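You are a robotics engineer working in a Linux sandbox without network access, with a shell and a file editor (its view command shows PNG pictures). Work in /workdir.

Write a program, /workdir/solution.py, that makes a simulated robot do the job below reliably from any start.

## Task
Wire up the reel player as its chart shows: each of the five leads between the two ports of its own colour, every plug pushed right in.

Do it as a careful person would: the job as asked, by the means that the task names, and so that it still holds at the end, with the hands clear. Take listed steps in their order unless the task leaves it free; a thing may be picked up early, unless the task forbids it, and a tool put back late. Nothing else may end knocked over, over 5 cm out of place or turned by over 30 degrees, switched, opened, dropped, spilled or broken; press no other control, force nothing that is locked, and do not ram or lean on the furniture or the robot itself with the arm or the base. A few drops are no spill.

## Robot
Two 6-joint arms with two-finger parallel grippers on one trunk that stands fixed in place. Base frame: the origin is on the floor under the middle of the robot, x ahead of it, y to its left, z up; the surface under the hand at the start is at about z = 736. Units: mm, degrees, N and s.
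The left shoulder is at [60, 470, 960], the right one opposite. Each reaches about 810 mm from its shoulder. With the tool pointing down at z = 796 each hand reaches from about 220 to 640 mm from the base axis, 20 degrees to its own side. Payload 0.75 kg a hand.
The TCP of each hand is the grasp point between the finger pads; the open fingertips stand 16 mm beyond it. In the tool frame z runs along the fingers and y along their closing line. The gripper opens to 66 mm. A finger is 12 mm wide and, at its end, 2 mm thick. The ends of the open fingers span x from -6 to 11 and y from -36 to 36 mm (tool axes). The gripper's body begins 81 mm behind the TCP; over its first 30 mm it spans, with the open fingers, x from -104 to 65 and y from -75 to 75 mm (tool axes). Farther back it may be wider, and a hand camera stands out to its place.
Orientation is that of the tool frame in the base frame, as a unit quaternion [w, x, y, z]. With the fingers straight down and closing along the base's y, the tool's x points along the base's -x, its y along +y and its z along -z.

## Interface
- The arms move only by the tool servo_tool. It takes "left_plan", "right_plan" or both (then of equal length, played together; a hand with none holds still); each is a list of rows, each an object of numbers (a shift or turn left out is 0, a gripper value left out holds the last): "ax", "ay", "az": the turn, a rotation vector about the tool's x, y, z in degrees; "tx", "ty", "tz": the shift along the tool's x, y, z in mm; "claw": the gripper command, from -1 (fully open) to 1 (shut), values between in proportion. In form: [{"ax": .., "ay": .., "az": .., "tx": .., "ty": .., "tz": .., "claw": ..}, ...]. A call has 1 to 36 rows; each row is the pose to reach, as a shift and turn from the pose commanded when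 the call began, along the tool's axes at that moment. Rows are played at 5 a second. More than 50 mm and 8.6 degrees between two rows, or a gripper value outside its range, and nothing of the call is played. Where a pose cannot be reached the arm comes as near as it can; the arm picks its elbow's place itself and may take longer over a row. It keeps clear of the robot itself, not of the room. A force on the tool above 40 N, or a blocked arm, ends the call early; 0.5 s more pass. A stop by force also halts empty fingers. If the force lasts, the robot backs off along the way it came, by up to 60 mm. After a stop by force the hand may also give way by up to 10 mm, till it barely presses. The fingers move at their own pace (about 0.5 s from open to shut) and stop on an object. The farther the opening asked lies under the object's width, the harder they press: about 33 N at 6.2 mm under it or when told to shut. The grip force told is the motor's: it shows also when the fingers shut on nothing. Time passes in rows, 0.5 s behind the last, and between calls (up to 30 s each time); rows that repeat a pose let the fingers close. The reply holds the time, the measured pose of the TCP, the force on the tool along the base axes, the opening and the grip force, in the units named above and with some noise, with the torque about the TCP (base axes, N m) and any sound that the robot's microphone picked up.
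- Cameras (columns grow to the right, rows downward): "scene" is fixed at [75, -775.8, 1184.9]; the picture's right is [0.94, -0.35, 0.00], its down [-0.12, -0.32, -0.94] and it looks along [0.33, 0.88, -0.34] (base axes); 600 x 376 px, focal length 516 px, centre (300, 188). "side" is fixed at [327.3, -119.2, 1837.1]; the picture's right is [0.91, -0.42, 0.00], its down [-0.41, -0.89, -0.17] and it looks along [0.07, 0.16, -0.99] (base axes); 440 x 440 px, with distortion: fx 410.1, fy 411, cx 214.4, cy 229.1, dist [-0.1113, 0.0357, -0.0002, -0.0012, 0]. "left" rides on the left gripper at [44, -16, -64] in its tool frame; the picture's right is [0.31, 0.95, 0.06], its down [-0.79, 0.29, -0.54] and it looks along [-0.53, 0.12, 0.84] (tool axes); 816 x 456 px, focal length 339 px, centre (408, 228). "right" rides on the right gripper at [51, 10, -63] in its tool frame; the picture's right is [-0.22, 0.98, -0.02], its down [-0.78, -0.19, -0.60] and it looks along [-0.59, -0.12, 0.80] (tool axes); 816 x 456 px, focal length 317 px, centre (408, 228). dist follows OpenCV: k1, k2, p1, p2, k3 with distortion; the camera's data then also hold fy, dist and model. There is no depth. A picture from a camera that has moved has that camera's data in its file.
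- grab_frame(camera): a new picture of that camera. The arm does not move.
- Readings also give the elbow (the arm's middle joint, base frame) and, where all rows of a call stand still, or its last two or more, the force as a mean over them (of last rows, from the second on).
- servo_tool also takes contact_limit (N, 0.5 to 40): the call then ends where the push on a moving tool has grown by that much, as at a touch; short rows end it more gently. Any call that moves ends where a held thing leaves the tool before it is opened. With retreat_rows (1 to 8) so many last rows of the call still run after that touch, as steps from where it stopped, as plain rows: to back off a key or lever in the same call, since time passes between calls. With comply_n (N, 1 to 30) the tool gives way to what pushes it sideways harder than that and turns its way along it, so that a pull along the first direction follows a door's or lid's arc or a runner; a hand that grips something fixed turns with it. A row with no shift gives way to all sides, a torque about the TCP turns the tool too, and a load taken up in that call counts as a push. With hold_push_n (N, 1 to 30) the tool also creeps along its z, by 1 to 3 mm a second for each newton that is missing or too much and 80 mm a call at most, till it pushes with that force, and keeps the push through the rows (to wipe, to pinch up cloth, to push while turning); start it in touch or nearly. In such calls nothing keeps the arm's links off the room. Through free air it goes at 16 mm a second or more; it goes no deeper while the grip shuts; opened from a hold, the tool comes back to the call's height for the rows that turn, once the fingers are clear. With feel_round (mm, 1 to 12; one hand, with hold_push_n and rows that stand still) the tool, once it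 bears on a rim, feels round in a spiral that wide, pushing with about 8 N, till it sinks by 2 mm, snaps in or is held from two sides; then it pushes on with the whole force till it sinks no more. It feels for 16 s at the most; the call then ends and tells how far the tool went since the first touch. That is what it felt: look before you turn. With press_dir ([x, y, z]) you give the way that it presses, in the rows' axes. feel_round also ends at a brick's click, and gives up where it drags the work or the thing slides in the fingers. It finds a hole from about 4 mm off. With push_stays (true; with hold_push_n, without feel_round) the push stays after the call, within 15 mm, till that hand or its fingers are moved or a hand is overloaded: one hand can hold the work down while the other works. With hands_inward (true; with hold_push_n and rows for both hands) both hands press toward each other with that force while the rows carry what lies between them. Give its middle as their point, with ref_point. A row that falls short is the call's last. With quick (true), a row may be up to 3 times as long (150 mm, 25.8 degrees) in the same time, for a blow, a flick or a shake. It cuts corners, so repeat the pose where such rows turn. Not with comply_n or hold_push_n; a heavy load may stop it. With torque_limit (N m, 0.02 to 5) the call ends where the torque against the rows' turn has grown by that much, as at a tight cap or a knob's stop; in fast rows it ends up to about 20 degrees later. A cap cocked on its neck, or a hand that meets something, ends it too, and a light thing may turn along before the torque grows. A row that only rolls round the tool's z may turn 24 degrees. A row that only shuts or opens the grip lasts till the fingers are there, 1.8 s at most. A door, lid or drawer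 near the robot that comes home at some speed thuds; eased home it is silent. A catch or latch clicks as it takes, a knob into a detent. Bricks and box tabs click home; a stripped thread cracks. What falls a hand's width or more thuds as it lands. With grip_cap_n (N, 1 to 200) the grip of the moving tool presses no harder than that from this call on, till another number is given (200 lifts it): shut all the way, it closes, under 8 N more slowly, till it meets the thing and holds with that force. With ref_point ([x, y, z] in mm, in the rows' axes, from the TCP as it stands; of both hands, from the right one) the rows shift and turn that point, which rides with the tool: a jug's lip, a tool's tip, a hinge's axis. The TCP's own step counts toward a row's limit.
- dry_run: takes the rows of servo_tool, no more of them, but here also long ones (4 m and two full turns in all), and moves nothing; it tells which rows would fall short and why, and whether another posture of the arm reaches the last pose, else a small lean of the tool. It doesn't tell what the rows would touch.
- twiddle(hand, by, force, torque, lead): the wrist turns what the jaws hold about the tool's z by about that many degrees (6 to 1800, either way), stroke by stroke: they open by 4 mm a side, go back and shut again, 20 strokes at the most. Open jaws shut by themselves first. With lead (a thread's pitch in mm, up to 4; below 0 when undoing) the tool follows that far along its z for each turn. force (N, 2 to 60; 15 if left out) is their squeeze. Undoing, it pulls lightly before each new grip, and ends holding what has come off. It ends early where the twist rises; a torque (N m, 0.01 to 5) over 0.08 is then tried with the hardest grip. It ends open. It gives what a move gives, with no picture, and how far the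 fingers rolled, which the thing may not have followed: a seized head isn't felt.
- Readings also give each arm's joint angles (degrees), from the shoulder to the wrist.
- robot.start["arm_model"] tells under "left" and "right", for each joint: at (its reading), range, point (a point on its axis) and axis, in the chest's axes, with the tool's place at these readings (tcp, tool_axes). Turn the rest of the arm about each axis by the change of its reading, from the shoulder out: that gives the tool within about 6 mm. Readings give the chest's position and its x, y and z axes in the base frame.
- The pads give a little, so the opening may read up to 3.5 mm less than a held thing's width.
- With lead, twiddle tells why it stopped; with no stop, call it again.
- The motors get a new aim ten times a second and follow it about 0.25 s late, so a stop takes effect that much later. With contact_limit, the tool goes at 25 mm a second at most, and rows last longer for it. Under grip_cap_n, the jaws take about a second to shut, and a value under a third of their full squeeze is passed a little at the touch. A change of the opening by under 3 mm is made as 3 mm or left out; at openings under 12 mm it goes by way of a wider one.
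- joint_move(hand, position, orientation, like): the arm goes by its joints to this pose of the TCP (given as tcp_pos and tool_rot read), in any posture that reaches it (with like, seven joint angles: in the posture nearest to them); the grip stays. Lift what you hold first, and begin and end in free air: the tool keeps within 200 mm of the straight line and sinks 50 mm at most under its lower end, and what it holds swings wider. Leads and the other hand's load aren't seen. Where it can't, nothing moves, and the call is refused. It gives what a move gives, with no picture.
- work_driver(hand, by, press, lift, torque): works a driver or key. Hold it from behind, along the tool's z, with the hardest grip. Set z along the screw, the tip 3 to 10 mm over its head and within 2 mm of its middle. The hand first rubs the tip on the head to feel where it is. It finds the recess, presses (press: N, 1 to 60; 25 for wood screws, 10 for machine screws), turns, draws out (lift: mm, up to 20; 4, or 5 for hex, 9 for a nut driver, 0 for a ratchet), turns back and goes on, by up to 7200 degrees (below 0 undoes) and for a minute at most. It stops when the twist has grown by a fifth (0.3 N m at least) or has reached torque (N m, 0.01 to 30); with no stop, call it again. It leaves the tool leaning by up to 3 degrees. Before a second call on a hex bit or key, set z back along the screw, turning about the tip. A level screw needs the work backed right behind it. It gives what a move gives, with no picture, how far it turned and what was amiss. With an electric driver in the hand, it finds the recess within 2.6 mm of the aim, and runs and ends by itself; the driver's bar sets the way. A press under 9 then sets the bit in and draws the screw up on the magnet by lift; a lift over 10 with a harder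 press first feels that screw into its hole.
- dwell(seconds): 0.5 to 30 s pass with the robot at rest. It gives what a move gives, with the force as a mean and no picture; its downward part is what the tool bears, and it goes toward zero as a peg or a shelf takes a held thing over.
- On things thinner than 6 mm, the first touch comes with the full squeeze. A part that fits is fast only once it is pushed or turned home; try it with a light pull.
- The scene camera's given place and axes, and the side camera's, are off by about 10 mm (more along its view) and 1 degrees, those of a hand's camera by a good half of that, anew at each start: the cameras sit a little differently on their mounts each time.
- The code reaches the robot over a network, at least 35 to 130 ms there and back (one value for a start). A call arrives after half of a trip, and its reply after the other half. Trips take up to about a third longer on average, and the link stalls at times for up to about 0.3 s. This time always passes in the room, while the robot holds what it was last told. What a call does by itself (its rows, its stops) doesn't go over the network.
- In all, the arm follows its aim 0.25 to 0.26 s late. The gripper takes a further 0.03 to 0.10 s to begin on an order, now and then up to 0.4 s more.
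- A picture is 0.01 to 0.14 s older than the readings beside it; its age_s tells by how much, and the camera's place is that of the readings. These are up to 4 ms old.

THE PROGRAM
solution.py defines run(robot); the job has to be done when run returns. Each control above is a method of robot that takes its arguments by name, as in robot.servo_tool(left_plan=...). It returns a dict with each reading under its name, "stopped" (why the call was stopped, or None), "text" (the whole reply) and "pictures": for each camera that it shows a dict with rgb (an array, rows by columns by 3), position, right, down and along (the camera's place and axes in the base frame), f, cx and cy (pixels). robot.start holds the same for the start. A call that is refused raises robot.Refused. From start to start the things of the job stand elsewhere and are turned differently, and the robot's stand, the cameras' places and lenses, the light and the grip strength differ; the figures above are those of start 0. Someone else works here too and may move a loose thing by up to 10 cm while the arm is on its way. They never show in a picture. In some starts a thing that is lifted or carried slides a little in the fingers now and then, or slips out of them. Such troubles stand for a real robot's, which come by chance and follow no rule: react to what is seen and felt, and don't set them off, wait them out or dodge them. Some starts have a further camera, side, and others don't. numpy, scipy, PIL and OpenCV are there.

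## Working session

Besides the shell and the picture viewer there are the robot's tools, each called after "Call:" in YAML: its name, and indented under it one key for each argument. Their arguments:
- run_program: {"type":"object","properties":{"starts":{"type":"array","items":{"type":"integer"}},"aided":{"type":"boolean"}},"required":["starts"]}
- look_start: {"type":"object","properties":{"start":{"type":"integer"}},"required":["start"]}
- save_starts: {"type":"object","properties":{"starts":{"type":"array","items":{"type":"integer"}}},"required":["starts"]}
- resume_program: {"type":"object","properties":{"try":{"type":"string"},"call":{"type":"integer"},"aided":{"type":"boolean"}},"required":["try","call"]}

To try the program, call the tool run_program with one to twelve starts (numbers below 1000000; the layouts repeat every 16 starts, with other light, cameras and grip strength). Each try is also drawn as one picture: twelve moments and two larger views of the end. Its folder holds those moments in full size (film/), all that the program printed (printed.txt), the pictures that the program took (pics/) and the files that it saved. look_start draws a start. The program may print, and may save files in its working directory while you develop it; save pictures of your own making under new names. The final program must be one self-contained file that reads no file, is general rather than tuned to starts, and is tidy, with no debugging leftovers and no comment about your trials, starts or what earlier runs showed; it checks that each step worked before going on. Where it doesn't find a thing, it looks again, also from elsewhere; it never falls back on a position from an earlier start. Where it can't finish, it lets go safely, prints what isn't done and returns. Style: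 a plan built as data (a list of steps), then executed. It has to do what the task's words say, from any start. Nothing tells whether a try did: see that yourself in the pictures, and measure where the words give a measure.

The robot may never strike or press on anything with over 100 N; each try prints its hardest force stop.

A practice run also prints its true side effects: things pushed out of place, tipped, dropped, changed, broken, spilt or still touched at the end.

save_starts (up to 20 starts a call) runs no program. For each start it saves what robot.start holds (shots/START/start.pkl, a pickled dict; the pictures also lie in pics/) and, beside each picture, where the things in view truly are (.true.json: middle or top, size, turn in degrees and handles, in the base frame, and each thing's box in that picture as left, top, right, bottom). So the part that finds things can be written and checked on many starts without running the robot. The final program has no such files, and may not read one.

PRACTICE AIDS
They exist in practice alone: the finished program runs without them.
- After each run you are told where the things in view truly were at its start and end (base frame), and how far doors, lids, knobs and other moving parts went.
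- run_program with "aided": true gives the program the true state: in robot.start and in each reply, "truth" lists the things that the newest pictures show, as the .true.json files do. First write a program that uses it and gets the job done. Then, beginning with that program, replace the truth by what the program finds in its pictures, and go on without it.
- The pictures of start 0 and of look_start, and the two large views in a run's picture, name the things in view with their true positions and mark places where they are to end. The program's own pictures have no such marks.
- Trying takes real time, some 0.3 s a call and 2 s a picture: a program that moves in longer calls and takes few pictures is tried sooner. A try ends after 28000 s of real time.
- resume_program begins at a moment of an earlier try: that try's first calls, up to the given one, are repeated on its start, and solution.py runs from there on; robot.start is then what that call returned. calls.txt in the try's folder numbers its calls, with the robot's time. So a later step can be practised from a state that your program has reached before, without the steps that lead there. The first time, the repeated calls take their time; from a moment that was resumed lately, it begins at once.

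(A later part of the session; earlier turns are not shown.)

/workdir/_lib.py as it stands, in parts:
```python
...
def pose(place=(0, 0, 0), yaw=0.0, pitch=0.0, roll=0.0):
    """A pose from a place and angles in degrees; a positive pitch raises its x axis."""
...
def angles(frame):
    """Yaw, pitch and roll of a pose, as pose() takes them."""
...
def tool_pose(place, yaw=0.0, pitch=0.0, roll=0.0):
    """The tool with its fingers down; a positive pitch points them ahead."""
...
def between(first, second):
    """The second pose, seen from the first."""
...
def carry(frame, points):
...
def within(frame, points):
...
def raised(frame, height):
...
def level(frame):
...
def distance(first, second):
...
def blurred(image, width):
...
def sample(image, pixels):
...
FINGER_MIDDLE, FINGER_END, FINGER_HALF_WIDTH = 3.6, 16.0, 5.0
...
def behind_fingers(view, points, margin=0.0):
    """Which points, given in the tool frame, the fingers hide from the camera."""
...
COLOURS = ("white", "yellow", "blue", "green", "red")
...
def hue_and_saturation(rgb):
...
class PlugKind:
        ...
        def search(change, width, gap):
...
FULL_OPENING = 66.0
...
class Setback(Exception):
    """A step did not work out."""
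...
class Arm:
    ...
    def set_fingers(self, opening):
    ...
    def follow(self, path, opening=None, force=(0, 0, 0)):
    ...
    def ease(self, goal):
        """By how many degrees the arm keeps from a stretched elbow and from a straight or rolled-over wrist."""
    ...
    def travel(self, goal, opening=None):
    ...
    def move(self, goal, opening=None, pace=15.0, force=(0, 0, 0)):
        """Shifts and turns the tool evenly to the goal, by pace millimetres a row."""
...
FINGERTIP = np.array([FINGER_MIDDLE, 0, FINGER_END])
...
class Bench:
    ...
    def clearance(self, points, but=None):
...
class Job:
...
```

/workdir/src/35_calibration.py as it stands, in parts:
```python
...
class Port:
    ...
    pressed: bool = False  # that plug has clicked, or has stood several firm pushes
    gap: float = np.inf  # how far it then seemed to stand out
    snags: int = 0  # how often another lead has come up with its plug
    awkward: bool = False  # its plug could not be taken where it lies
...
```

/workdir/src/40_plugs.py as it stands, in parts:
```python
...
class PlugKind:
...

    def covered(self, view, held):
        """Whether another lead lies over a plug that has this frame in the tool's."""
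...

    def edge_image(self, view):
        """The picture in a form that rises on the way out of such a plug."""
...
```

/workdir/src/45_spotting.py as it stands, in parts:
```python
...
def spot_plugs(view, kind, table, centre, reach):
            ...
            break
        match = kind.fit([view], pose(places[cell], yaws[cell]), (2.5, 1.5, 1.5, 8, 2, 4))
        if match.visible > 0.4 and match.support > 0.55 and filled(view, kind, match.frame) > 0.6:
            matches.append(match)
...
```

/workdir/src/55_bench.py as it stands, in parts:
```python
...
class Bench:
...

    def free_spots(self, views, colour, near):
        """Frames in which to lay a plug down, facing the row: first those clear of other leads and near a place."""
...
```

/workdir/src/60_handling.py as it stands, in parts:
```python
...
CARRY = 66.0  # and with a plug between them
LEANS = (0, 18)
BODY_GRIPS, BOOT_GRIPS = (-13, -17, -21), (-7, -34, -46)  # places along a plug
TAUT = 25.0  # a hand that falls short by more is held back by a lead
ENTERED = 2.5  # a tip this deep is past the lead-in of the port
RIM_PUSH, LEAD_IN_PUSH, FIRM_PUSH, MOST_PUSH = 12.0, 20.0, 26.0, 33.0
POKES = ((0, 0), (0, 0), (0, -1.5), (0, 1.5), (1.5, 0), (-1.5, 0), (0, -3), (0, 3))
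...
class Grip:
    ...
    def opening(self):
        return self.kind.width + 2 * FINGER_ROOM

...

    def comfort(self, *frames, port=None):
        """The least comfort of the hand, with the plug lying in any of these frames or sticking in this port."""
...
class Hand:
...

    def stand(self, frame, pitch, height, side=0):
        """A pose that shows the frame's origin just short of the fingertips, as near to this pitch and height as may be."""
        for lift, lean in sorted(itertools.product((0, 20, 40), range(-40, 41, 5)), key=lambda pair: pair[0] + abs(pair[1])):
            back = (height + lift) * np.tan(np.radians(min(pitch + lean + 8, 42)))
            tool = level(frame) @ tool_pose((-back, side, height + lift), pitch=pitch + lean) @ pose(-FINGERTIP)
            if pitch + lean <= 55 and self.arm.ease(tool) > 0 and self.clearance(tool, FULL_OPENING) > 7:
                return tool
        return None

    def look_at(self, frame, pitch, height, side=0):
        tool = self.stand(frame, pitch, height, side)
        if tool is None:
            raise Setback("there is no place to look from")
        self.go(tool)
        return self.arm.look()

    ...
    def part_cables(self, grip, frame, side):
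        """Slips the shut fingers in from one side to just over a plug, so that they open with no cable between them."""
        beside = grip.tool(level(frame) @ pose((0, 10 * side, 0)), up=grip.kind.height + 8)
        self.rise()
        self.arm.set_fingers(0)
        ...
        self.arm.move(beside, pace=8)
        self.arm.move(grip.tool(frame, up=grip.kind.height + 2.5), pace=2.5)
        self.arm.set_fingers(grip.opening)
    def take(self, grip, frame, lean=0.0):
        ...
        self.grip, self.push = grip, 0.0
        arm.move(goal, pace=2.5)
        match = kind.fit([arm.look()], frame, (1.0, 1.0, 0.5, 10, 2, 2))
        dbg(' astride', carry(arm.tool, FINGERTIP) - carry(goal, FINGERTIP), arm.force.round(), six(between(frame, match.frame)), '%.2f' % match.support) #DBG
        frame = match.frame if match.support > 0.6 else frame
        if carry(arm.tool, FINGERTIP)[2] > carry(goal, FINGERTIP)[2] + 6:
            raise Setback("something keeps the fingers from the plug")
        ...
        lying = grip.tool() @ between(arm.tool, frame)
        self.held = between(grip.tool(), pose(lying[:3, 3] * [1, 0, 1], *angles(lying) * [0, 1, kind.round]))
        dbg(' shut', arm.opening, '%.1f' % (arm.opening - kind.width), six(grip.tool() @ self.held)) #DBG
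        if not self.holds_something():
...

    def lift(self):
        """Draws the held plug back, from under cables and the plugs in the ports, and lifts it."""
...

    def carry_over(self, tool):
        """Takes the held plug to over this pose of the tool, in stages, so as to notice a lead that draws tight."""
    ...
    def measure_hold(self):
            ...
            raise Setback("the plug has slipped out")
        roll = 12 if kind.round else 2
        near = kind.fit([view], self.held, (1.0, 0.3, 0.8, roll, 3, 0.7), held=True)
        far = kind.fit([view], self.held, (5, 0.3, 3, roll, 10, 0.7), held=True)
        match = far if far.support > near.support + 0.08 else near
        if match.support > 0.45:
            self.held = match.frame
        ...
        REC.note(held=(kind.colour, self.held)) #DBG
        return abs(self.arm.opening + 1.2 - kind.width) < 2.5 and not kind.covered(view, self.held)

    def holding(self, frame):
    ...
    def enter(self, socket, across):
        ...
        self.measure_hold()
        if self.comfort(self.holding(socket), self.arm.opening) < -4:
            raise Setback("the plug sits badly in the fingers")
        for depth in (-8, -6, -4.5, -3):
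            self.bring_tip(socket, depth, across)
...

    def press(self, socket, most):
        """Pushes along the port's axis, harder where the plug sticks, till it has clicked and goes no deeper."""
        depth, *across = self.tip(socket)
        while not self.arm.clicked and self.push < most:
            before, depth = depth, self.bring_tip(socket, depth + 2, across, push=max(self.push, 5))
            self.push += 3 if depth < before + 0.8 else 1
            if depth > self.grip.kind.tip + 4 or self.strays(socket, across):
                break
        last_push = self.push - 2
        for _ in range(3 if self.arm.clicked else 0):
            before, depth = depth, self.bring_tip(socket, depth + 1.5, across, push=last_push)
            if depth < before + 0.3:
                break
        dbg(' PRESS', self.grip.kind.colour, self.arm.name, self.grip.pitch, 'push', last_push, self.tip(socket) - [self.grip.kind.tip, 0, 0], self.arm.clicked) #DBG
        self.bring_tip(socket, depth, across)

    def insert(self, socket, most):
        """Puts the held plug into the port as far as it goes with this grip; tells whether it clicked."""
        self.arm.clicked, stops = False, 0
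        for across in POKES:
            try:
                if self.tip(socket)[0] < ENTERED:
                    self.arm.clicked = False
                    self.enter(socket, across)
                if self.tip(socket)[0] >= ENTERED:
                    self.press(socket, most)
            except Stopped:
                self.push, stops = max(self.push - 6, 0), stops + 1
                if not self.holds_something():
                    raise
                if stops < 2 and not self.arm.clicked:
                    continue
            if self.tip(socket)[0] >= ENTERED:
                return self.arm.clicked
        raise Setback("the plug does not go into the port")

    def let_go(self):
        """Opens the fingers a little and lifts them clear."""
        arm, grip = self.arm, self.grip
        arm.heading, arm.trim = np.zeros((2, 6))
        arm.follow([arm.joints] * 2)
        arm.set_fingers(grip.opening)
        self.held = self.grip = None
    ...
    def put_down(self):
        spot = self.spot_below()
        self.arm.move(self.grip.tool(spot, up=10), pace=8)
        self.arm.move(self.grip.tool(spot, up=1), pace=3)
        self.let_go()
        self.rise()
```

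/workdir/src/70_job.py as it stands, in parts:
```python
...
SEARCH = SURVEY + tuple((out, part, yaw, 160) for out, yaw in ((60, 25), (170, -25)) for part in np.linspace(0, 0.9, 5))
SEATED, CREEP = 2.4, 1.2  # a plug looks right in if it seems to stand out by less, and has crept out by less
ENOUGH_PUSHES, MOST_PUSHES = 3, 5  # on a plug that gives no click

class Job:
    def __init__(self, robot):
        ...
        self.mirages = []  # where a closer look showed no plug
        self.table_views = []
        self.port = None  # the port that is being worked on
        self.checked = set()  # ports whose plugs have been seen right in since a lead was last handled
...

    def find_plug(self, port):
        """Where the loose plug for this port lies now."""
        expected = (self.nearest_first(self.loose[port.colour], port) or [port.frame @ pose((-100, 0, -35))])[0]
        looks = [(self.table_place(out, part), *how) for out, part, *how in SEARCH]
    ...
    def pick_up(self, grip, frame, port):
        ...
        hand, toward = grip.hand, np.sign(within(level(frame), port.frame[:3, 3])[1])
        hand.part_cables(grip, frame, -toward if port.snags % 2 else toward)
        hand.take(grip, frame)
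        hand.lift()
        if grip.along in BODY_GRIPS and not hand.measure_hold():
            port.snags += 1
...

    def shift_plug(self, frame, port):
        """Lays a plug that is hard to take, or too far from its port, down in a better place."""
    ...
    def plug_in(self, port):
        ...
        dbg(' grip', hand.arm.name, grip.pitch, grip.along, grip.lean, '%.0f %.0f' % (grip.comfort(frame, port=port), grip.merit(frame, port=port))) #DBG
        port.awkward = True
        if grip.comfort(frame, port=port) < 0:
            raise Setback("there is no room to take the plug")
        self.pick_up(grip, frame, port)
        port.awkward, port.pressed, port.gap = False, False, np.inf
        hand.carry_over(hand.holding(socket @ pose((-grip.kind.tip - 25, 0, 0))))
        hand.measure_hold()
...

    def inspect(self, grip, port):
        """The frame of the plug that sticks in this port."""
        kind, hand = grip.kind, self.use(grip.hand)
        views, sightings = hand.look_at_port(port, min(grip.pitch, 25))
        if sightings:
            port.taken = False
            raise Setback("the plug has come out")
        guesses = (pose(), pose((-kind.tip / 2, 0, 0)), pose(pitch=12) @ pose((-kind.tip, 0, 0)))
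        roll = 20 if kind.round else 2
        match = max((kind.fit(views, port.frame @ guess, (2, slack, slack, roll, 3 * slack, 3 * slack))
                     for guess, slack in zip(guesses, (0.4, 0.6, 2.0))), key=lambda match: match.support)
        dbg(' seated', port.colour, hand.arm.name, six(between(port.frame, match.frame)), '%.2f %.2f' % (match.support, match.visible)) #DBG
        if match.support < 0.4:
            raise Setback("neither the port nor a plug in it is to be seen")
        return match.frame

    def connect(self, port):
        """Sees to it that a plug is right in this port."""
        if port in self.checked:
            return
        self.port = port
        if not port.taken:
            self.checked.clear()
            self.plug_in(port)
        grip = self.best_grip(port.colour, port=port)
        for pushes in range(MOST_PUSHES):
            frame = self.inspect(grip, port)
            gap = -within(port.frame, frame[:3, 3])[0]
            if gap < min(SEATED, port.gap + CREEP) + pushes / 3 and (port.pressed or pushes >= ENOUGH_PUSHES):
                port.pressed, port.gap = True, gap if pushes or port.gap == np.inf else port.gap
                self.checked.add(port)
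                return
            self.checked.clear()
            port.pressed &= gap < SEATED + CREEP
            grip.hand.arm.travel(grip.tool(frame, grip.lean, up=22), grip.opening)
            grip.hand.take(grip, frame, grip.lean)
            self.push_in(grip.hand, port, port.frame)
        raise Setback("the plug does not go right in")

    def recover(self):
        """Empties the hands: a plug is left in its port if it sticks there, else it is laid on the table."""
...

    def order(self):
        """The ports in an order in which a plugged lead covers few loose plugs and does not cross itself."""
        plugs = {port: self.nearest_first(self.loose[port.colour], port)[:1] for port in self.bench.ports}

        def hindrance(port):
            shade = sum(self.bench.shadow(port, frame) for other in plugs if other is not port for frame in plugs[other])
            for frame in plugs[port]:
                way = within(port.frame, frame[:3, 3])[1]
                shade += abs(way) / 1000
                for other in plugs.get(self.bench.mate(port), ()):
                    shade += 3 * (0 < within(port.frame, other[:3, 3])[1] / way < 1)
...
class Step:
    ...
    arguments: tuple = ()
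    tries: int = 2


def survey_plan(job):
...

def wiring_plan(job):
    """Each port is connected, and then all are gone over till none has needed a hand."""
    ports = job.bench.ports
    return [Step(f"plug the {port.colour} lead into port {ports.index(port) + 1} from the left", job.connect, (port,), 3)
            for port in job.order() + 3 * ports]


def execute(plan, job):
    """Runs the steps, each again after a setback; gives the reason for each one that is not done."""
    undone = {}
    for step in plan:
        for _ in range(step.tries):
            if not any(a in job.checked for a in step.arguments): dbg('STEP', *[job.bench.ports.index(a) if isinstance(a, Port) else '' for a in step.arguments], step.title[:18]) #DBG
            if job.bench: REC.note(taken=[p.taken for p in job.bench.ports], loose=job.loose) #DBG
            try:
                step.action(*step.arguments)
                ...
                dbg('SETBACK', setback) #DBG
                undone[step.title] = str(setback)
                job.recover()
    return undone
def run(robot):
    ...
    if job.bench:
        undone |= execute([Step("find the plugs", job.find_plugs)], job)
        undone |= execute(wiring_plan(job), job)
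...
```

```bash
cd /workdir && ./lg 020_start14 786 795 | cut -c1-100; ./lg 020_start12 998 1007 | cut -c1-100; grep -h "miss" runs/020*/dbg.txt | awk '{print $4}' | sort -n | uniq -c | tr '\n' ' '; echo; grep -c trim runs/020*/dbg.txt | tr '\n' ' ' | sed 's/runs.020_//g; s/.dbg.txt//g'; echo; ./lg 020_start15 857 866 | cut -c1-120; python3 show2.py 6 -0.62 020_start14:883,886 020_start12:938,950,991,1000 020_start15:827,859,894,1023,1077,1090
```

```text
[788 953s]  astride [-0.2 -0.7 1.5] [-5.0 5.0 5.0] [-1.0 -0.2 0.6 -0.1 -1.1 0.1] 0.70
[789 955s]  shut 10.5 -1.5 [-0.8 0.0 -0.7 0.0 -0.1 0.5]
[794 960s]  held [14.5 0.4 1.5 1.1 -9.1 10.4] 0.46 0.55 COVERED
[1000 1257s]  astride [1.1 0.2 0.5] [-3.0 7.0 5.0] [0.2 2.4 0.7 1.1 4.1 -16.6] 0.40
[1001 1259s]  shut 22.6 1.7 [-1.6 0.0 -3.3 0.0 -14.1 0.0]
[1006 1264s]  held [-3.5 -0.7 -4.4 -0.5 -15.5 0.9] 0.25 0.27 COVERED

start10:2 start11:0 start12:2 start13:1 start14:3 start15:2 start16:4 start3:0 start5:0 start6:0 start7:3 start8:1 
[858 1084s]  astride [8.5 -11.0 5.6] [1.0 -1.0 13.0] [1.2 1.6 0.2 -1.8 -1.6 4.0] 0.85
[859 1086s]  shut 0.0 -15.4 [1.7 0.0 -16.7 0.0 -19.0 0.0]
[859 1086s] SETBACK the fingers shut on nothing
[862 1093s]  STOPPED stopped in row 4 (right hand): the force on the tool passed its limit at 40 N (the reading
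[864 1094s] STEP 7 plug the blue lead
```

View /workdir/v/m.png

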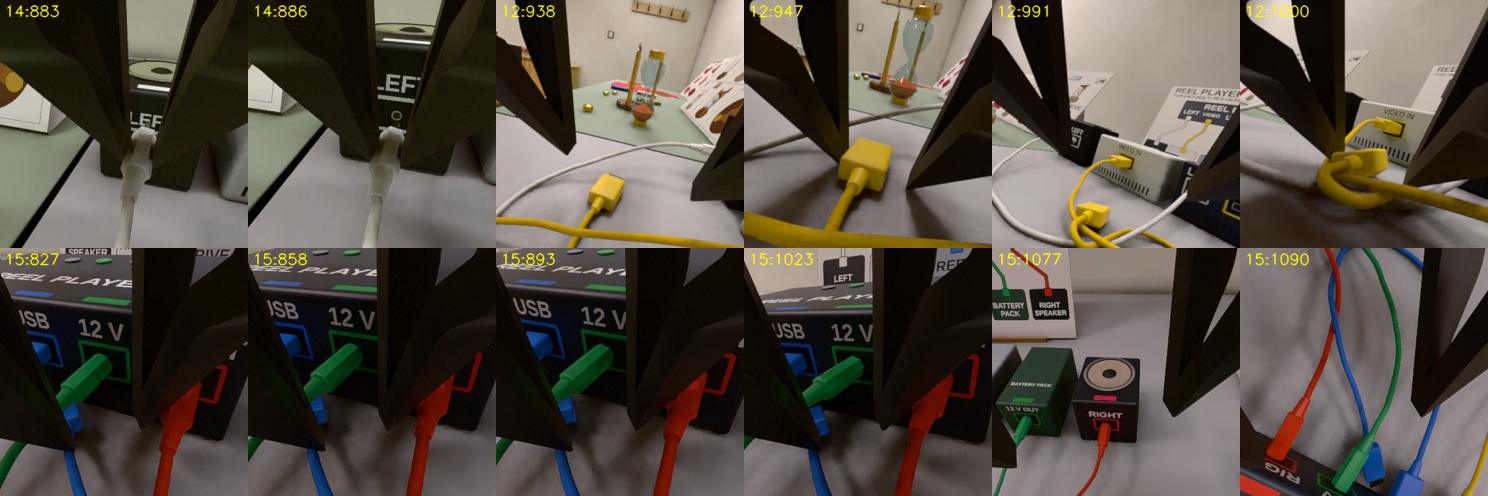

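```bash
cd /workdir && export OPENBLAS_NUM_THREADS=1 && cat > slides.py <<'E'
import re,glob,sys,numpy as np
for d in sorted(glob.glob('runs/'+sys.argv[1]+'*')):
    last=None
    for l in open(d+'/dbg.txt'):
        if m:=re.search(r'STEP \d+ plug the (\w)',l): c=m[1]
        if ' shut ' in l: last=None
        if m:=re.match(r'\[(\d+).*(held|shut).*\[(.*?)\](.*)',l):
            v=np.array(m[3].split(),float)
            if last is not None and (abs(v-last)[:3].max()>2.2 or abs(v-last)[4]>6): print(d[9:],m[1],c,(v-last).round(1),m[4])
            last=v
E
python3 slides.py 020; cat > d14.py <<'E'
from off import *
J,V=job('runs/020_start3');h=J.hands[0];F=J.bench.row@pose((-91,62,5),-22)@J.bench.kinds['blue'].middle
for h in J.hands:
  print(h.arm.name,[ (p,round(h.arm.ease(T)),round(h.clearance(T,66))) for p in range(-5,56,10) for T in [level(F)@tool_pose((-52*np.tan(np.radians(min(p+8,42))),20,52),pitch=p)@pose(-FINGERTIP)]])
g=J.best_grip('blue',F,port=J.bench.ports[4]);print(g.hand.arm.name,g.pitch,g.comfort(F,port=J.bench.ports[4]))
E
python3 d14.py
```

```text
start10 891 b [ 3.2  0.5  0.1  0.2 -2.5  1.6]  0.76 0.79 
start12 1094 y [ -3.2  -0.3   3.6  -1.2   5.5 -12.4]  0.44 0.69 
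start12 1177 y [ -1.2  -0.4   2.3  -1.3   3.9 -10.7]  0.74 0.75 
start14 794 w [15.3  0.4  2.2  1.1 -9.   9.9]  0.46 0.55 COVERED
start14 886 w [  4.4   0.9  -3.4   5.9 -24.8   5. ]  0.39 0.51 
start3 269 w [2.9 0.  0.8 0.1 0.6 0.3]  0.66 0.67 
start3 541 y [ 0.  -0.2 -1.7  1.2 -7.4 -1.6]  0.25 0.28 
start3 578 y [ 0.  -0.4 -1.4  0.6 -6.6 -0.4]  0.25 0.28 
start6 560 r [ 2.9 -0.4 -1.8  0.2 -0.6 -1.7]  0.77 0.85 
start6 807 r [ 2.6  0.1 -0.1  1.   0.3  4. ]  0.74 0.81 
start7 341 g [ 4.  -0.4 -1.6  0.6  3.  -0.9]  0.57 0.65 
left [(-5, -6, 51), (5, 28, 69), (15, 41, 87), (25, 26, 97), (35, 16, 110), (45, 7, 118), (55, -6, 124)]
right [(-5, -100, 51), (5, -100, 69), (15, -100, 87), (25, -5, 97), (35, -100, 110), (45, -100, 118), (55, -100, 124)]
right 35 14.192034479382528
```

```bash
cd /workdir && grep astride runs/020*/dbg.txt | sed -E 's/runs.020_(start[0-9]+).dbg.txt:\[([0-9]+).*astride \[([^]]*)\].*/\1 \2 \3/' | awk '{d=sqrt($3*$3+$4*$4+$5*$5); n++; z+=$5; if(d>2.5) printf "%s; ",$0} END{print n, z/n}'
```

```text
start10 885 3.0 0.3 3.7; start11 646 1.2 1.5 4.5; start12 195 0.8 -2.4 1.7; start12 481 5.0 -4.2 12.0; start12 510 4.9 -4.1 12.0; start12 544 5.3 -4.4 11.2; start12 1037 1.6 -0.5 1.9; start14 619 0.6 1.4 2.7; start15 130 -0.3 1.9 2.2; start15 827 10.9 -12.1 7.4; start15 858 8.5 -11.0 5.6; start15 893 9.4 -12.0 5.4; start15 1023 11.0 -11.4 7.0; start16 562 -1.8 2.3 0.5; start3 458 11.7 -7.3 13.1; start5 1011 1.4 1.6 -1.4; start6 801 -0.2 1.4 2.1; start7 832 2.2 2.3 3.1; start7 897 2.1 0.8 2.0; start8 127 1.4 -2.1 1.7; start8 196 1.1 1.3 1.9; start8 634 2.3 1.2 1.7; start8 758 -1.7 -1.4 1.2; 185 1.09405
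```

```bash
cd /workdir && export OPENBLAS_NUM_THREADS=1 && cat > e.py <<'E'
from ed import *
# ---- vision
block('40_plugs.py','    def covered(self','    def edge_image','''    def rolled(self, frame, roll):
        """The frame of a plug on the table, tipped over one of its long edges."""
        return raised(frame, np.ptp(carry(pose(roll=roll), self.parts[0])[:, 2]) / 2 - self.height / 2) @ pose(roll=roll)

    def covered(self, view, held):
        """Whether another lead lies over a plug that has this frame in the tool's."""
        along, across = np.linspace(2 - self.length, -3, 16), np.linspace(-0.3, 0.3, 5) * self.width
        top = carry(held, lattice(along, across, [0.45 * self.height]))
        pixels = view.pixels(within(view.arm.mount, top))
        rgb = sample(view.rgb, pixels) / view.arm.tint
        pale = hue_and_saturation(rgb)[1] < {"white": 0, "yellow": 0.5}.get(self.colour, 0.25)
        white = pale & (warmth(rgb / 150) > 0) & (rgb.max(axis=-1) > 30)
        return np.mean((white | other_lead(view, pixels, self.colour)) & ~behind_fingers(view, top)) > 0.12

''')
sub('45_spotting.py','''        match = kind.fit([view], pose(places[cell], yaws[cell]), (2.5, 1.5, 1.5, 8, 2, 4))
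''','''        guess = pose(places[cell], yaws[cell])
        match = kind.fit([view], guess, (2.5, 1.5, 1.5, 8, 2, 4))
        fresh = all(distance(guess @ kind.middle, known.frame @ kind.middle) > 18 for known in matches)
        if fresh and not kind.round and not kind.believes(match):
            tipped = [kind.fit([view], kind.rolled(guess, roll), (2.5, 2.5, 1.5, 8, 3, 15)) for roll in (-40, 40, 85)]
            match = max(match, *tipped, key=lambda rival: rival.support + 0.08 * (rival is match))
''')
open('src/45_spotting.py','a').write('''

def trace_cable(view, kind, frame):
    """Places on the cable behind a plug where the fingers would meet nothing else: how far along it each one is,
    and the frame that the plug would have if the cable ran straight on from there."""
    corner, step = np.array([-170, -120]), pose((-10, 0, 0))
    places = carry(frame, lattice(np.arange(corner[0], 60), np.arange(corner[1], 120), [2 - kind.height / 2]))
    rgb, shown = plan_view(view, places[:, :, 0])
    own = blurred(lead_mask(rgb, kind.colour) * shown, 1.5)
    leads = np.float32(np.any([lead_mask(rgb, colour) > 0.6 for colour in COLOURS], axis=0))
    ways = [(0.0, [pose((-kind.length - 6, 0, 0))])]
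    for _ in range(9):
        ways = [(score - (turn / 50) ** 2, way + [way[-1] @ pose(yaw=turn) @ step])
                for score, way in ways for turn in range(-30, 31, 6)]
        colours = sample(own, np.array([way[-1][:2, 3] - corner for _, way in ways])[:, ::-1])
        ways = sorted(((score + colour, way) for colour, (score, way) in zip(colours, ways)), key=lambda pair: -pair[0])[:30]
    for count, place in enumerate(ways[0][1]):
        middle, beside = (carry(place, lattice(range(-6, 5), across, [0]))[..., 1::-1] - corner[::-1]
                          for across in ([0], np.r_[-12:-6, 7:13]))
        if sample(own, middle).mean() > 0.4 and sample(leads, beside).mean() < 0.08:
            along = kind.length + 6 + 10 * count
            yield -along, frame @ place @ pose((along, 0, 0))
''')
sub('35_calibration.py','''    gap: float = np.inf  # how far it then seemed to stand out
''','')
sub('55_bench.py','''    def free_spots(''','''    def buries(self, port, frame):
        """Whether a plug in this port would keep the fingers from one that lies in this frame."""
        x, y, _ = within(port.frame, carry(frame, BODY))
        return x > -75 and abs(y) < 42

    def free_spots(''')
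# ---- handling
sub('60_handling.py','''LEANS = (0, 18)
BODY_GRIPS, BOOT_GRIPS = (-13, -17, -21), (-7, -34, -46)  # places along a plug
''','''BODY_GRIPS = (-13, -17, -21)  # places along a plug
LEANS, MOST_LEAN = (0, 18), 25.0  # of the hand, about the plug's axis
''','''RIM_PUSH, LEAD_IN_PUSH, FIRM_PUSH, MOST_PUSH = 12.0, 20.0, 26.0, 33.0''','''RIM_PUSH, LEAD_IN_PUSH, PUSHES = 12.0, 20.0, (22.0, 27.0, 33.0)''')
block('60_handling.py','''        return self.kind.width + 2 * FINGER_ROOM''','    def comfort(self, *frames','''        return (self.kind.width if self.along in BODY_GRIPS else 6.0) + 2 * FINGER_ROOM

    def tool(self, frame=pose(), lean=0.0, up=0.0):
        """The tool's pose with the fingertips level with the underside of a plug in this frame, or so far up."""
        if not self.kind.round and abs(tipped := angles(frame)[2]) > 8:
            lean = np.clip(tipped, -MOST_LEAN, MOST_LEAN)
            up += FINGER_ROOM * abs(np.sin(np.radians(lean)))
        height = up + FINGER_HALF_WIDTH * abs(np.sin(np.radians(self.pitch))) - self.kind.height / 2
        place = level(frame @ pose((self.along, 0, 0))) @ pose(roll=lean)
        return place @ tool_pose((0, 0, height), pitch=self.pitch) @ pose(-FINGERTIP)

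''')
block('60_handling.py','    def stand(self','    def look_at(self','''    def stand(self, frame, pitch, height, side=0):
        """A pose that shows the frame's origin just short of the fingertips, as near to the one asked for as may be."""
        changes = itertools.product((0, 20, 40), range(-40, 41, 5), (0, -20, 20, -45, 45, -90, 90))
        for lift, lean, yaw in sorted(changes, key=lambda change: np.abs(change).sum()):
            back = (height + lift) * np.tan(np.radians(min(pitch + lean + 8, 42)))
            tool = tool_pose((-back, side, height + lift), pitch=pitch + lean) @ pose(-FINGERTIP)
            tool = level(frame) @ pose(yaw=yaw) @ tool
            if pitch + lean <= 55 and self.arm.ease(tool) > 0 and self.clearance(tool, FULL_OPENING) > 7:
                return tool
        raise Setback("there is no place to look from")

''')
sub('60_handling.py','''        tool = self.stand(frame, pitch, height, side)
        if tool is None:
            raise Setback("there is no place to look from")
        self.go(tool)
''','''        self.go(self.stand(frame, pitch, height, side))
''','''        arm.move(goal, pace=2.5)
        match =''','''        arm.move(goal, pace=2.5)
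        if 2.5 < arm.miss < BLOCKED:
            arm.trim += arm.goal - arm.joints
            arm.move(goal)
        match =''','''        if carry(arm.tool, FINGERTIP)[2] > carry(goal, FINGERTIP)[2] + 6:''','''        if arm.miss > BLOCKED:''',
'''TAUT = 25.0  # a hand that falls short by more is held back by a lead
''','''BLOCKED, TAUT = 7.0, 25.0  # a hand that falls short by more has met something, or is held back by a lead
''','''        self.held = between(grip.tool(), pose(lying[:3, 3] * [1, 0, 1], *angles(lying) * [0, 1, kind.round]))
''','''        rolled = kind.round or abs(arm.opening + 0.7 - kind.width) > 0.7
        self.held = between(grip.tool(), pose(lying[:3, 3] * [1, 0, 1], *angles(lying) * [0, 1, rolled]))
''','''        beside = grip.tool(level(frame) @ pose((0, 10 * side, 0)), up=grip.kind.height + 8)
''','''        height = np.ptp(carry(frame, grip.kind.parts[0])[:, 2]) / 2 + grip.kind.height / 2
        beside = grip.tool(level(frame) @ pose((0, 10 * side, 0)), up=height + 8)
''','''up=grip.kind.height + 2.5), pace''','''up=height + 2.5), pace''')
block('60_handling.py','    def lift(self','    def carry_over','''    def draw_back(self, way):
        """Draws the held plug back by at least so much, from under cables and from under the plugs in the ports."""
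        drawn = level(self.arm.tool @ self.held) @ pose((-way, 0, 0))
        ends = carry(between(self.bench.row, drawn), [(self.grip.kind.tip, 0, 0), (-40, 0, 0)])
        back = np.clip(ends[:, 0].max() + 50, 0, 130)
        self.arm.trim = np.zeros(6)
        self.arm.move(raised(self.arm.tool, 8), pace=4)
        self.arm.move(pose(self.bench.row[:3, :3] @ [-back, 0, 6] - way * drawn[:3, 0]) @ self.arm.tool, pace=7)

    def lift(self):
        self.draw_back(18)
        self.rise(CARRY)

''')
sub('60_handling.py','''        roll = 12 if kind.round else 2
        near = kind.fit([view], self.held, (1.0, 0.3, 0.8, roll, 3, 0.7), held=True)
        far = kind.fit([view], self.held, (5, 0.3, 3, roll, 10, 0.7), held=True)
        match = far if far.support > near.support + 0.08 else near
''','''        near = kind.fit([view], self.held, (1.0, 0.3, 0.8, 12 if kind.round else 2, 3, 0.7), held=True)
        far = kind.fit([view], self.held, (5, 0.3, 3, 12, 10, 0.7), held=True)
        match = far if far.support > max(near.support + 0.06, 0.6) and far.visible > 0.5 else near
''','''        return abs(self.arm.opening + 1.2 - kind.width) < 2.5 and not kind.covered(view, self.held)
''','''        width = np.ptp(carry(self.held, kind.parts[0])[:, 1])
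        return abs(self.arm.opening + 1.0 - width) < 2.7 and not kind.covered(view, self.held)

    def check_hold(self, socket):
        if self.comfort(self.holding(socket), self.arm.opening) < -4:
            raise Setback("the plug sits badly in the fingers")
''','''        if self.comfort(self.holding(socket), self.arm.opening) < -4:
            raise Setback("the plug sits badly in the fingers")
        for depth''','''        self.check_hold(socket)
        for depth''')
block('60_handling.py','    def press(self','    def let_go(self','''    def press(self, socket, most):
        """Pushes along the port's axis, harder where the plug sticks, till it has clicked and goes no deeper."""
        depth, *across = self.tip(socket)
        push, home = max(self.push, 5), False
        while push <= most + 6 * self.arm.clicked and not home:
            clicked, before = self.arm.clicked, depth
            depth = self.bring_tip(socket, depth + 2, across, push=push)
            push += 3 if depth < before + 0.8 or self.arm.clicked else 1
            home = clicked and depth < before + 0.5
            if depth > self.grip.kind.tip + 4 or self.strays(socket, across):
                break
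        dbg(' PRESS', self.grip.kind.colour, self.arm.name, self.grip.pitch, 'push', self.push, self.tip(socket) - [self.grip.kind.tip, 0, 0], self.arm.clicked) #DBG
        self.bring_tip(socket, depth + 0.5, across)

    def loosen(self):
        """Opens the fingers for a moment, so that a plug that has jammed in its port can right itself."""
        self.relax()
        self.arm.set_fingers(self.grip.kind.width + 4)
        self.arm.set_fingers(0)
        self.push = 10.0

    def insert(self, socket, pushes):
        """Puts the held plug into the port, with at most these pushes one after the other; tells whether it clicked."""
        self.arm.clicked, pushes, pokes = False, list(pushes), list(POKES)
        while self.tip(socket)[0] < ENTERED or pushes and not self.arm.clicked:
            with contextlib.suppress(Stopped):
                if self.tip(socket)[0] >= ENTERED:
                    self.press(socket, pushes.pop(0))
                    if pushes and not self.arm.clicked and self.tip(socket)[0] > 2 * ENTERED:
                        self.loosen()
                elif pokes:
                    self.arm.clicked = False
                    self.enter(socket, pokes.pop(0))
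                else:
                    raise Setback("the plug does not go into the port")
            self.push = min(self.push, 14.0)
        return self.arm.clicked

    def relax(self):
        """Takes all push off the hand where it is."""
        self.arm.heading, self.arm.trim = np.zeros((2, 6))
        self.arm.follow([self.arm.joints] * 2)

''')
sub('60_handling.py','''        arm.heading, arm.trim = np.zeros((2, 6))
        arm.follow([arm.joints] * 2)
        arm.set_fingers(grip.opening)''','''        self.relax()
        arm.set_fingers(grip.opening)''','''        spot = self.spot_below()
        self.arm.move(self.grip.tool(spot, up=10), pace=8)
        self.arm.move(self.grip.tool(spot, up=1), pace=3)
''','''        """Lays the held plug on the table under it, a flat one as flat as may be."""
        goal = self.grip.tool(self.spot_below() @ pose(roll=-angles(self.grip.tool() @ self.held)[2]))
        height = max(0, self.bench.table - carry(goal @ self.held, self.grip.kind.parts[0])[:, 2].min())
        self.arm.move(raised(goal, height + 10), pace=8)
        self.arm.move(raised(goal, height + 0.5), pace=3)
''')
# ---- job
sub('70_job.py','''SEATED, CREEP = 2.4, 1.2  # a plug looks right in if it seems to stand out by less, and has crept out by less
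''','''SEATED, LATCHED = 1.2, 2.5  # a plug that stands out by less is right in, or at least past its click
''','''        hand.part_cables(grip, frame, -toward if port.snags % 2 else toward)
        hand.take(grip, frame)
        hand.lift()
        if grip.along in BODY_GRIPS and not hand.measure_hold():''','''        port.awkward = True
        hand.part_cables(grip, frame, -toward if port.snags % 2 else toward)
        hand.take(grip, frame)
        port.awkward = False
        hand.lift()
        if not hand.measure_hold():''','''        self.table_views = []
        self.port''','''        self.tugs = []  # where cables have been taken hold of
        self.table_views = []
        self.port''')
block('70_job.py','    def shift_plug(self','    def inspect(','''    def drag_out(self, frame, port):
        """Draws a plug that the fingers can't get at into the open by its cable."""
        view = self.look_over(carry(level(frame), (-70, 0, 0)))
        kind, options = self.bench.kinds[port.colour], []
        flat = raised(level(frame), self.bench.table + kind.height / 2 - 2 - frame[2, 3])
        for along, straight in trace_cable(view, kind, flat):
            place = straight @ pose((along, 0, 0))
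            tugged = sum(distance(place, tug) < 15 for tug in self.tugs)
            for grip in self.grips(port.colour, pitches=(-10, 5, 20), places=[along], leans=[0]):
                room = min(grip.hand.clearance(grip.tool(straight), grip.opening), 20)
                merit = 2 * min(grip.comfort(straight), 10) + room + along / 10 - 15 * tugged
                options += [(merit, grip, straight, place)] * int(grip.comfort(straight) > 2)
        if not options:
            raise Setback("neither the plug nor its cable can be reached")
        _, grip, straight, place = max(options, key=lambda option: option[0])
        dbg(' RELAY drag', grip.hand.arm.name, grip.pitch, '%.0f %.0f' % (grip.along, grip.comfort(straight))) #DBG
        self.tugs.append(place)
        self.use(grip.hand).part_cables(grip, straight, 0)
        grip.hand.take(grip, straight)
        grip.hand.draw_back(50)
        self.put_down(grip.hand, port)

    def shift_plug(self, frame, port):
        """Lays a plug that is hard to take, in the way or too far from its port down in a better place."""
        choices = dict(pitches=range(-20, 51, 10), leans=[0])
        grip = self.best_grip(port.colour, frame, **choices)
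        if not port.awkward and grip.comfort(frame) > 8:
            halfway = pose((frame[:3, 3] + carry(port.frame, (-140, 0, -35))) / 2)
            self.look_over(halfway[:3, 3])
            frame = self.measure_plug(grip, frame)
            grip = self.best_grip(port.colour, frame, hands=[grip.hand], **choices)
        if port.awkward or grip.comfort(frame) <= 8:
            port.awkward = False
            self.drag_out(frame, port)
            return
        spot = self.spot_for(grip, port, halfway)
        dbg(' RELAY', grip.hand.arm.name, grip.pitch, grip.along, '%.0f' % grip.comfort(frame), six(between(self.bench.row, spot))[:2]) #DBG
        self.pick_up(grip, frame, port)
        grip.hand.carry_over(grip.tool(spot))
        self.put_down(grip.hand, port)

    def make_room(self, port):
        """Moves the loose plugs away that a plug in this port would shut in."""
        for other in self.bench.ports:
            if other is not port and any(self.bench.buries(port, frame) for frame in self.plug_for(other)):
                self.port = other
                self.checked.clear()
                if self.bench.buries(port, frame := self.find_plug(other)):
                    self.shift_plug(frame, other)

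    def plug_in(self, port):
        for _ in range(3):
            frame = self.find_plug(port)
            grip = self.best_grip(port.colour, frame, port=port)
            if grip.comfort(frame, port=port) > 4 and not port.awkward:
                hand = self.use(grip.hand)
                socket = hand.measure_port(port, grip.pitch)
                frame = self.measure_plug(grip, frame)
                grip = self.best_grip(port.colour, frame, port=port, hands=[hand])
                if grip.comfort(frame, port=port) > 0:
                    break
            self.shift_plug(frame, port)
        else:
            raise Setback("the plug can't be brought within reach")
        dbg(' grip', hand.arm.name, grip.pitch, grip.along, grip.lean, '%.0f %.0f' % (grip.comfort(frame, port=port), grip.merit(frame, port=port))) #DBG
        self.pick_up(grip, frame, port)
        hand.check_hold(socket)
        hand.carry_over(hand.holding(socket @ pose((-grip.kind.tip - 25, 0, 0))))
        hand.measure_hold()
        port.pressed = False
        self.push_in(hand, port, socket)
        del self.loose[port.colour][0]

    def push_in(self, hand, port, socket):
        port.taken = False
        port.pressed |= hand.insert(socket, PUSHES[1:2] if port.pressed else PUSHES)
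        port.taken = True
        hand.let_go()

''')
block('70_job.py','    def inspect(self','    def recover(self','''    def inspect(self, grip, port):
        """The frames of this port and of the plug that sticks in it."""
        kind, hand = grip.kind, self.use(grip.hand)
        views, sightings = hand.look_at_port(port, min(grip.pitch, 25))
        if sightings:
            port.taken = False
            raise Setback("the plug has come out")
        socket = frame_behind_plug(port, views, [-kind.edge_image(view) for view in views], self.bench.scale)
        guesses = (pose(), pose((-kind.tip / 2, 0, 0)), pose(pitch=12) @ pose((-kind.tip, 0, 0)))
        roll = 20 if kind.round else 2
        matches = [kind.fit(views, socket @ guess, (2, slack, slack, roll, 1 + 3 * slack, 1 + 3 * slack))
                   for guess, slack in zip(guesses, (0.1, 0.1, 2.0))]
        match = max(matches, key=lambda match: match.support - 0.1 * (match is matches[-1]))
        dbg(' seated', port.colour, hand.arm.name, six(between(socket, match.frame)), '%.2f %.2f' % (match.support, match.visible), within(port.frame, socket[:3, 3])) #DBG
        if match.support < 0.4:
            raise Setback("neither the port nor a plug in it is to be seen")
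        return socket, match.frame

    def connect(self, port):
        """Sees to it that a plug is right in this port."""
        if port in self.checked:
            return
        self.port = port
        if not port.taken:
            self.checked.clear()
            self.plug_in(port)
        grip = self.best_grip(port.colour, port=port)
        for pushes in range(MOST_PUSHES):
            socket, frame = self.inspect(grip, port)
            gap = -within(socket, frame[:3, 3])[0]
            port.pressed = gap < LATCHED and (port.pressed or gap < SEATED / 2 or pushes >= ENOUGH_PUSHES)
            if port.pressed and gap < SEATED + pushes / 4:
                self.checked.add(port)
                return
            self.checked -= {other for other in self.checked if distance(other.frame, port.frame) < 60}
            grip.hand.arm.travel(grip.tool(frame, grip.lean, up=22), grip.opening)
            grip.hand.take(grip, frame, grip.lean)
            self.push_in(grip.hand, port, socket)
        raise Setback("the plug does not go right in")

''')
sub('70_job.py','''    def find_plug(self, port):''','''    def plug_for(self, port):
        """Where the loose plug for this port was last seen, in a list that is empty if there is none."""
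        return [] if port.taken else self.nearest_first(self.loose[port.colour], port)[:1]

    def find_plug(self, port):''','''(self.nearest_first(self.loose[port.colour], port) or [port''','''(self.plug_for(port) or [port''')
block('70_job.py','    def order(self','''            for frame in plugs[port]:''','''    def order(self):
        """The ports in an order in which a plugged lead covers few loose plugs and does not cross itself.
        Flat plugs come early, before other cables can tip them over."""
        plugs = {port: self.plug_for(port) for port in self.bench.ports}

        def hindrance(port):
            shade = 1.5 * self.bench.kinds[port.colour].round
            shade += sum(self.bench.shadow(port, frame) + 2 * self.bench.buries(port, frame)
                         for other in plugs if other is not port for frame in plugs[other])
''')
block('70_job.py','def wiring_plan(job)','def execute(','''def wiring_plan(job):
    """Each port is connected, and then all are gone over till none has needed a hand."""
    def name(port):
        return f"port {job.bench.ports.index(port) + 1} from the left"

    def connect(port):
        return Step(f"plug the {port.colour} lead into {name(port)}", job.connect, (port,), tries=3)

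    plan = []
    for port in job.order():
        plan += [Step(f"make room under {name(port)}", job.make_room, (port,), needed=False), connect(port)]
    return plan + [connect(port) for port in 3 * job.bench.ports]


''')
sub('70_job.py','''    tries: int = 2
''','''    tries: int = 2
    needed: bool = True
''','''                undone[step.title] = str(setback)
''','''                if step.needed:
                    undone[step.title] = str(setback)
''','''if not any(a in job.checked for a in step.arguments): dbg(''','''if step.needed and not any(a in job.checked for a in step.arguments): dbg(''',
'''        undone |= execute([Step("find the plugs", job.find_plugs)], job)''','''        execute([Step("find the plugs", job.find_plugs, needed=False)], job)''')
E
python3 e.py && cat > d15.py <<'E'
from off import *
import re
ims=[]
for r,n,c,tk in(('020_start15',803,'blue',[0,1,2,3,4,5,6,8,9]),('020_start12',490,'yellow',[0,2]),('020_start3',432,'yellow',[0,2]),('020_start3',510,'yellow',[0,2]),('020_start12',975,'yellow',[0,1,2]),('020_start14',765,'white',[1,2])):
    J,V=job('runs/'+r)
    for i in tk: J.bench.ports[i].taken=True
    n=min((int(m[1]) for l in open('runs/%s/dbg.txt'%r) if (m:=re.match(r'\[(\d+).* spot',l))),key=lambda k:abs(k-n))
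    v=V[n];t=time.time();ms=J.bench.loose_plugs(v,c);print(r,n,brief(J.bench,ms),[round(angles(m.frame)[2]) for m in ms],'%.1fs'%(time.time()-t));K=J.bench.kinds[c]
    if not ms: continue
    F=ms[0].frame;flat=raised(level(F),J.bench.table+K.height/2-2-F[2,3]);T=list(trace_cable(v,K,flat));print([round(a) for a,_ in T])
    P=np.array([carry(S,(a,y,2-K.height/2)) for a,S in T for y in np.linspace(-10,10,9)]+[F[:3,3]]);ims.append(crop(v,v.pixels(within(v.camera,P)),240,1))
mont(ims,6,'v/m.png',1)
for d in sorted(glob.glob('runs/020*')):
    J,V=job(d)
    J.loose=next(kw['loose'] for name,kw,o in load(d) if name=='note' and kw.get('loose',{}).get('red'))
    o=J.order();s=''
    for k,p in enumerate(o): s+=' %d'%J.bench.ports.index(p)+''.join('(!%d)'%J.bench.ports.index(q) for q in o[k+1:] if any(J.bench.buries(p,f) for f in J.plug_for(q)))
    print(d[9:],[len(v) for v in J.loose.values()],s)
E
python3 d15.py
```

```text
020_start15 805 (-7 13 48 | 0.74 0.83) [-3] 1.1s
[-73]
020_start12 488 (-151 311 12 | 0.88 1.00) (-136 292 21 | 0.65 1.00) [3, -10] 0.7s
[-56, -66, -76]
020_start3 431 (-85 361 62 | 0.89 1.00) [0] 0.6s
[-34, -64, -74]
020_start3 510 (-76 251 10 | 0.96 1.00) [-19] 0.8s
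[-34, -44, -54, -64]
020_start12 971 (-107 173 24 | 0.79 1.00) [-8] 1.0s
[]
020_start14 761 (-55 204 12 | 0.91 1.00) [1] 1.0s
[-33, -43, -53, -63, -73]
start10 [2, 2, 2, 2, 2]  4 3 2 0 1 5 6 7 8 9
start11 [2, 2, 2, 2, 2]  4 7 3 1 6 0 2 5 8 9
start12 [2, 2, 2, 2, 2]  4 3 1 2 6 7 0 5 8 9
start13 [2, 2, 2, 2, 2]  4 7 6 2 3 1 0 5 8 9
start14 [2, 2, 2, 2, 2]  4 3 6 8 2 9 5 7 1(!0) 0
start15 [2, 2, 2, 1, 2]  4 3 1 9 2 8 0 7(!6) 6 5
start16 [2, 2, 2, 2, 2]  7 4 3 1 6 2 0 5 8 9
start3 [2, 2, 2, 2, 2]  4 3 1 7 6 2 0 5 8 9
start5 [2, 2, 2, 2, 2]  4 3 1 2 0 9 7 6 5 8
start6 [2, 2, 2, 2, 2]  7 6 0 2 4 3 1 5 8 9
start7 [2, 2, 2, 2, 2]  4 3 1 2 0 5 8 9 6 7
start8 [2, 2, 2, 2, 2]  4 3 7 6 2 1 0 5 8 9
```

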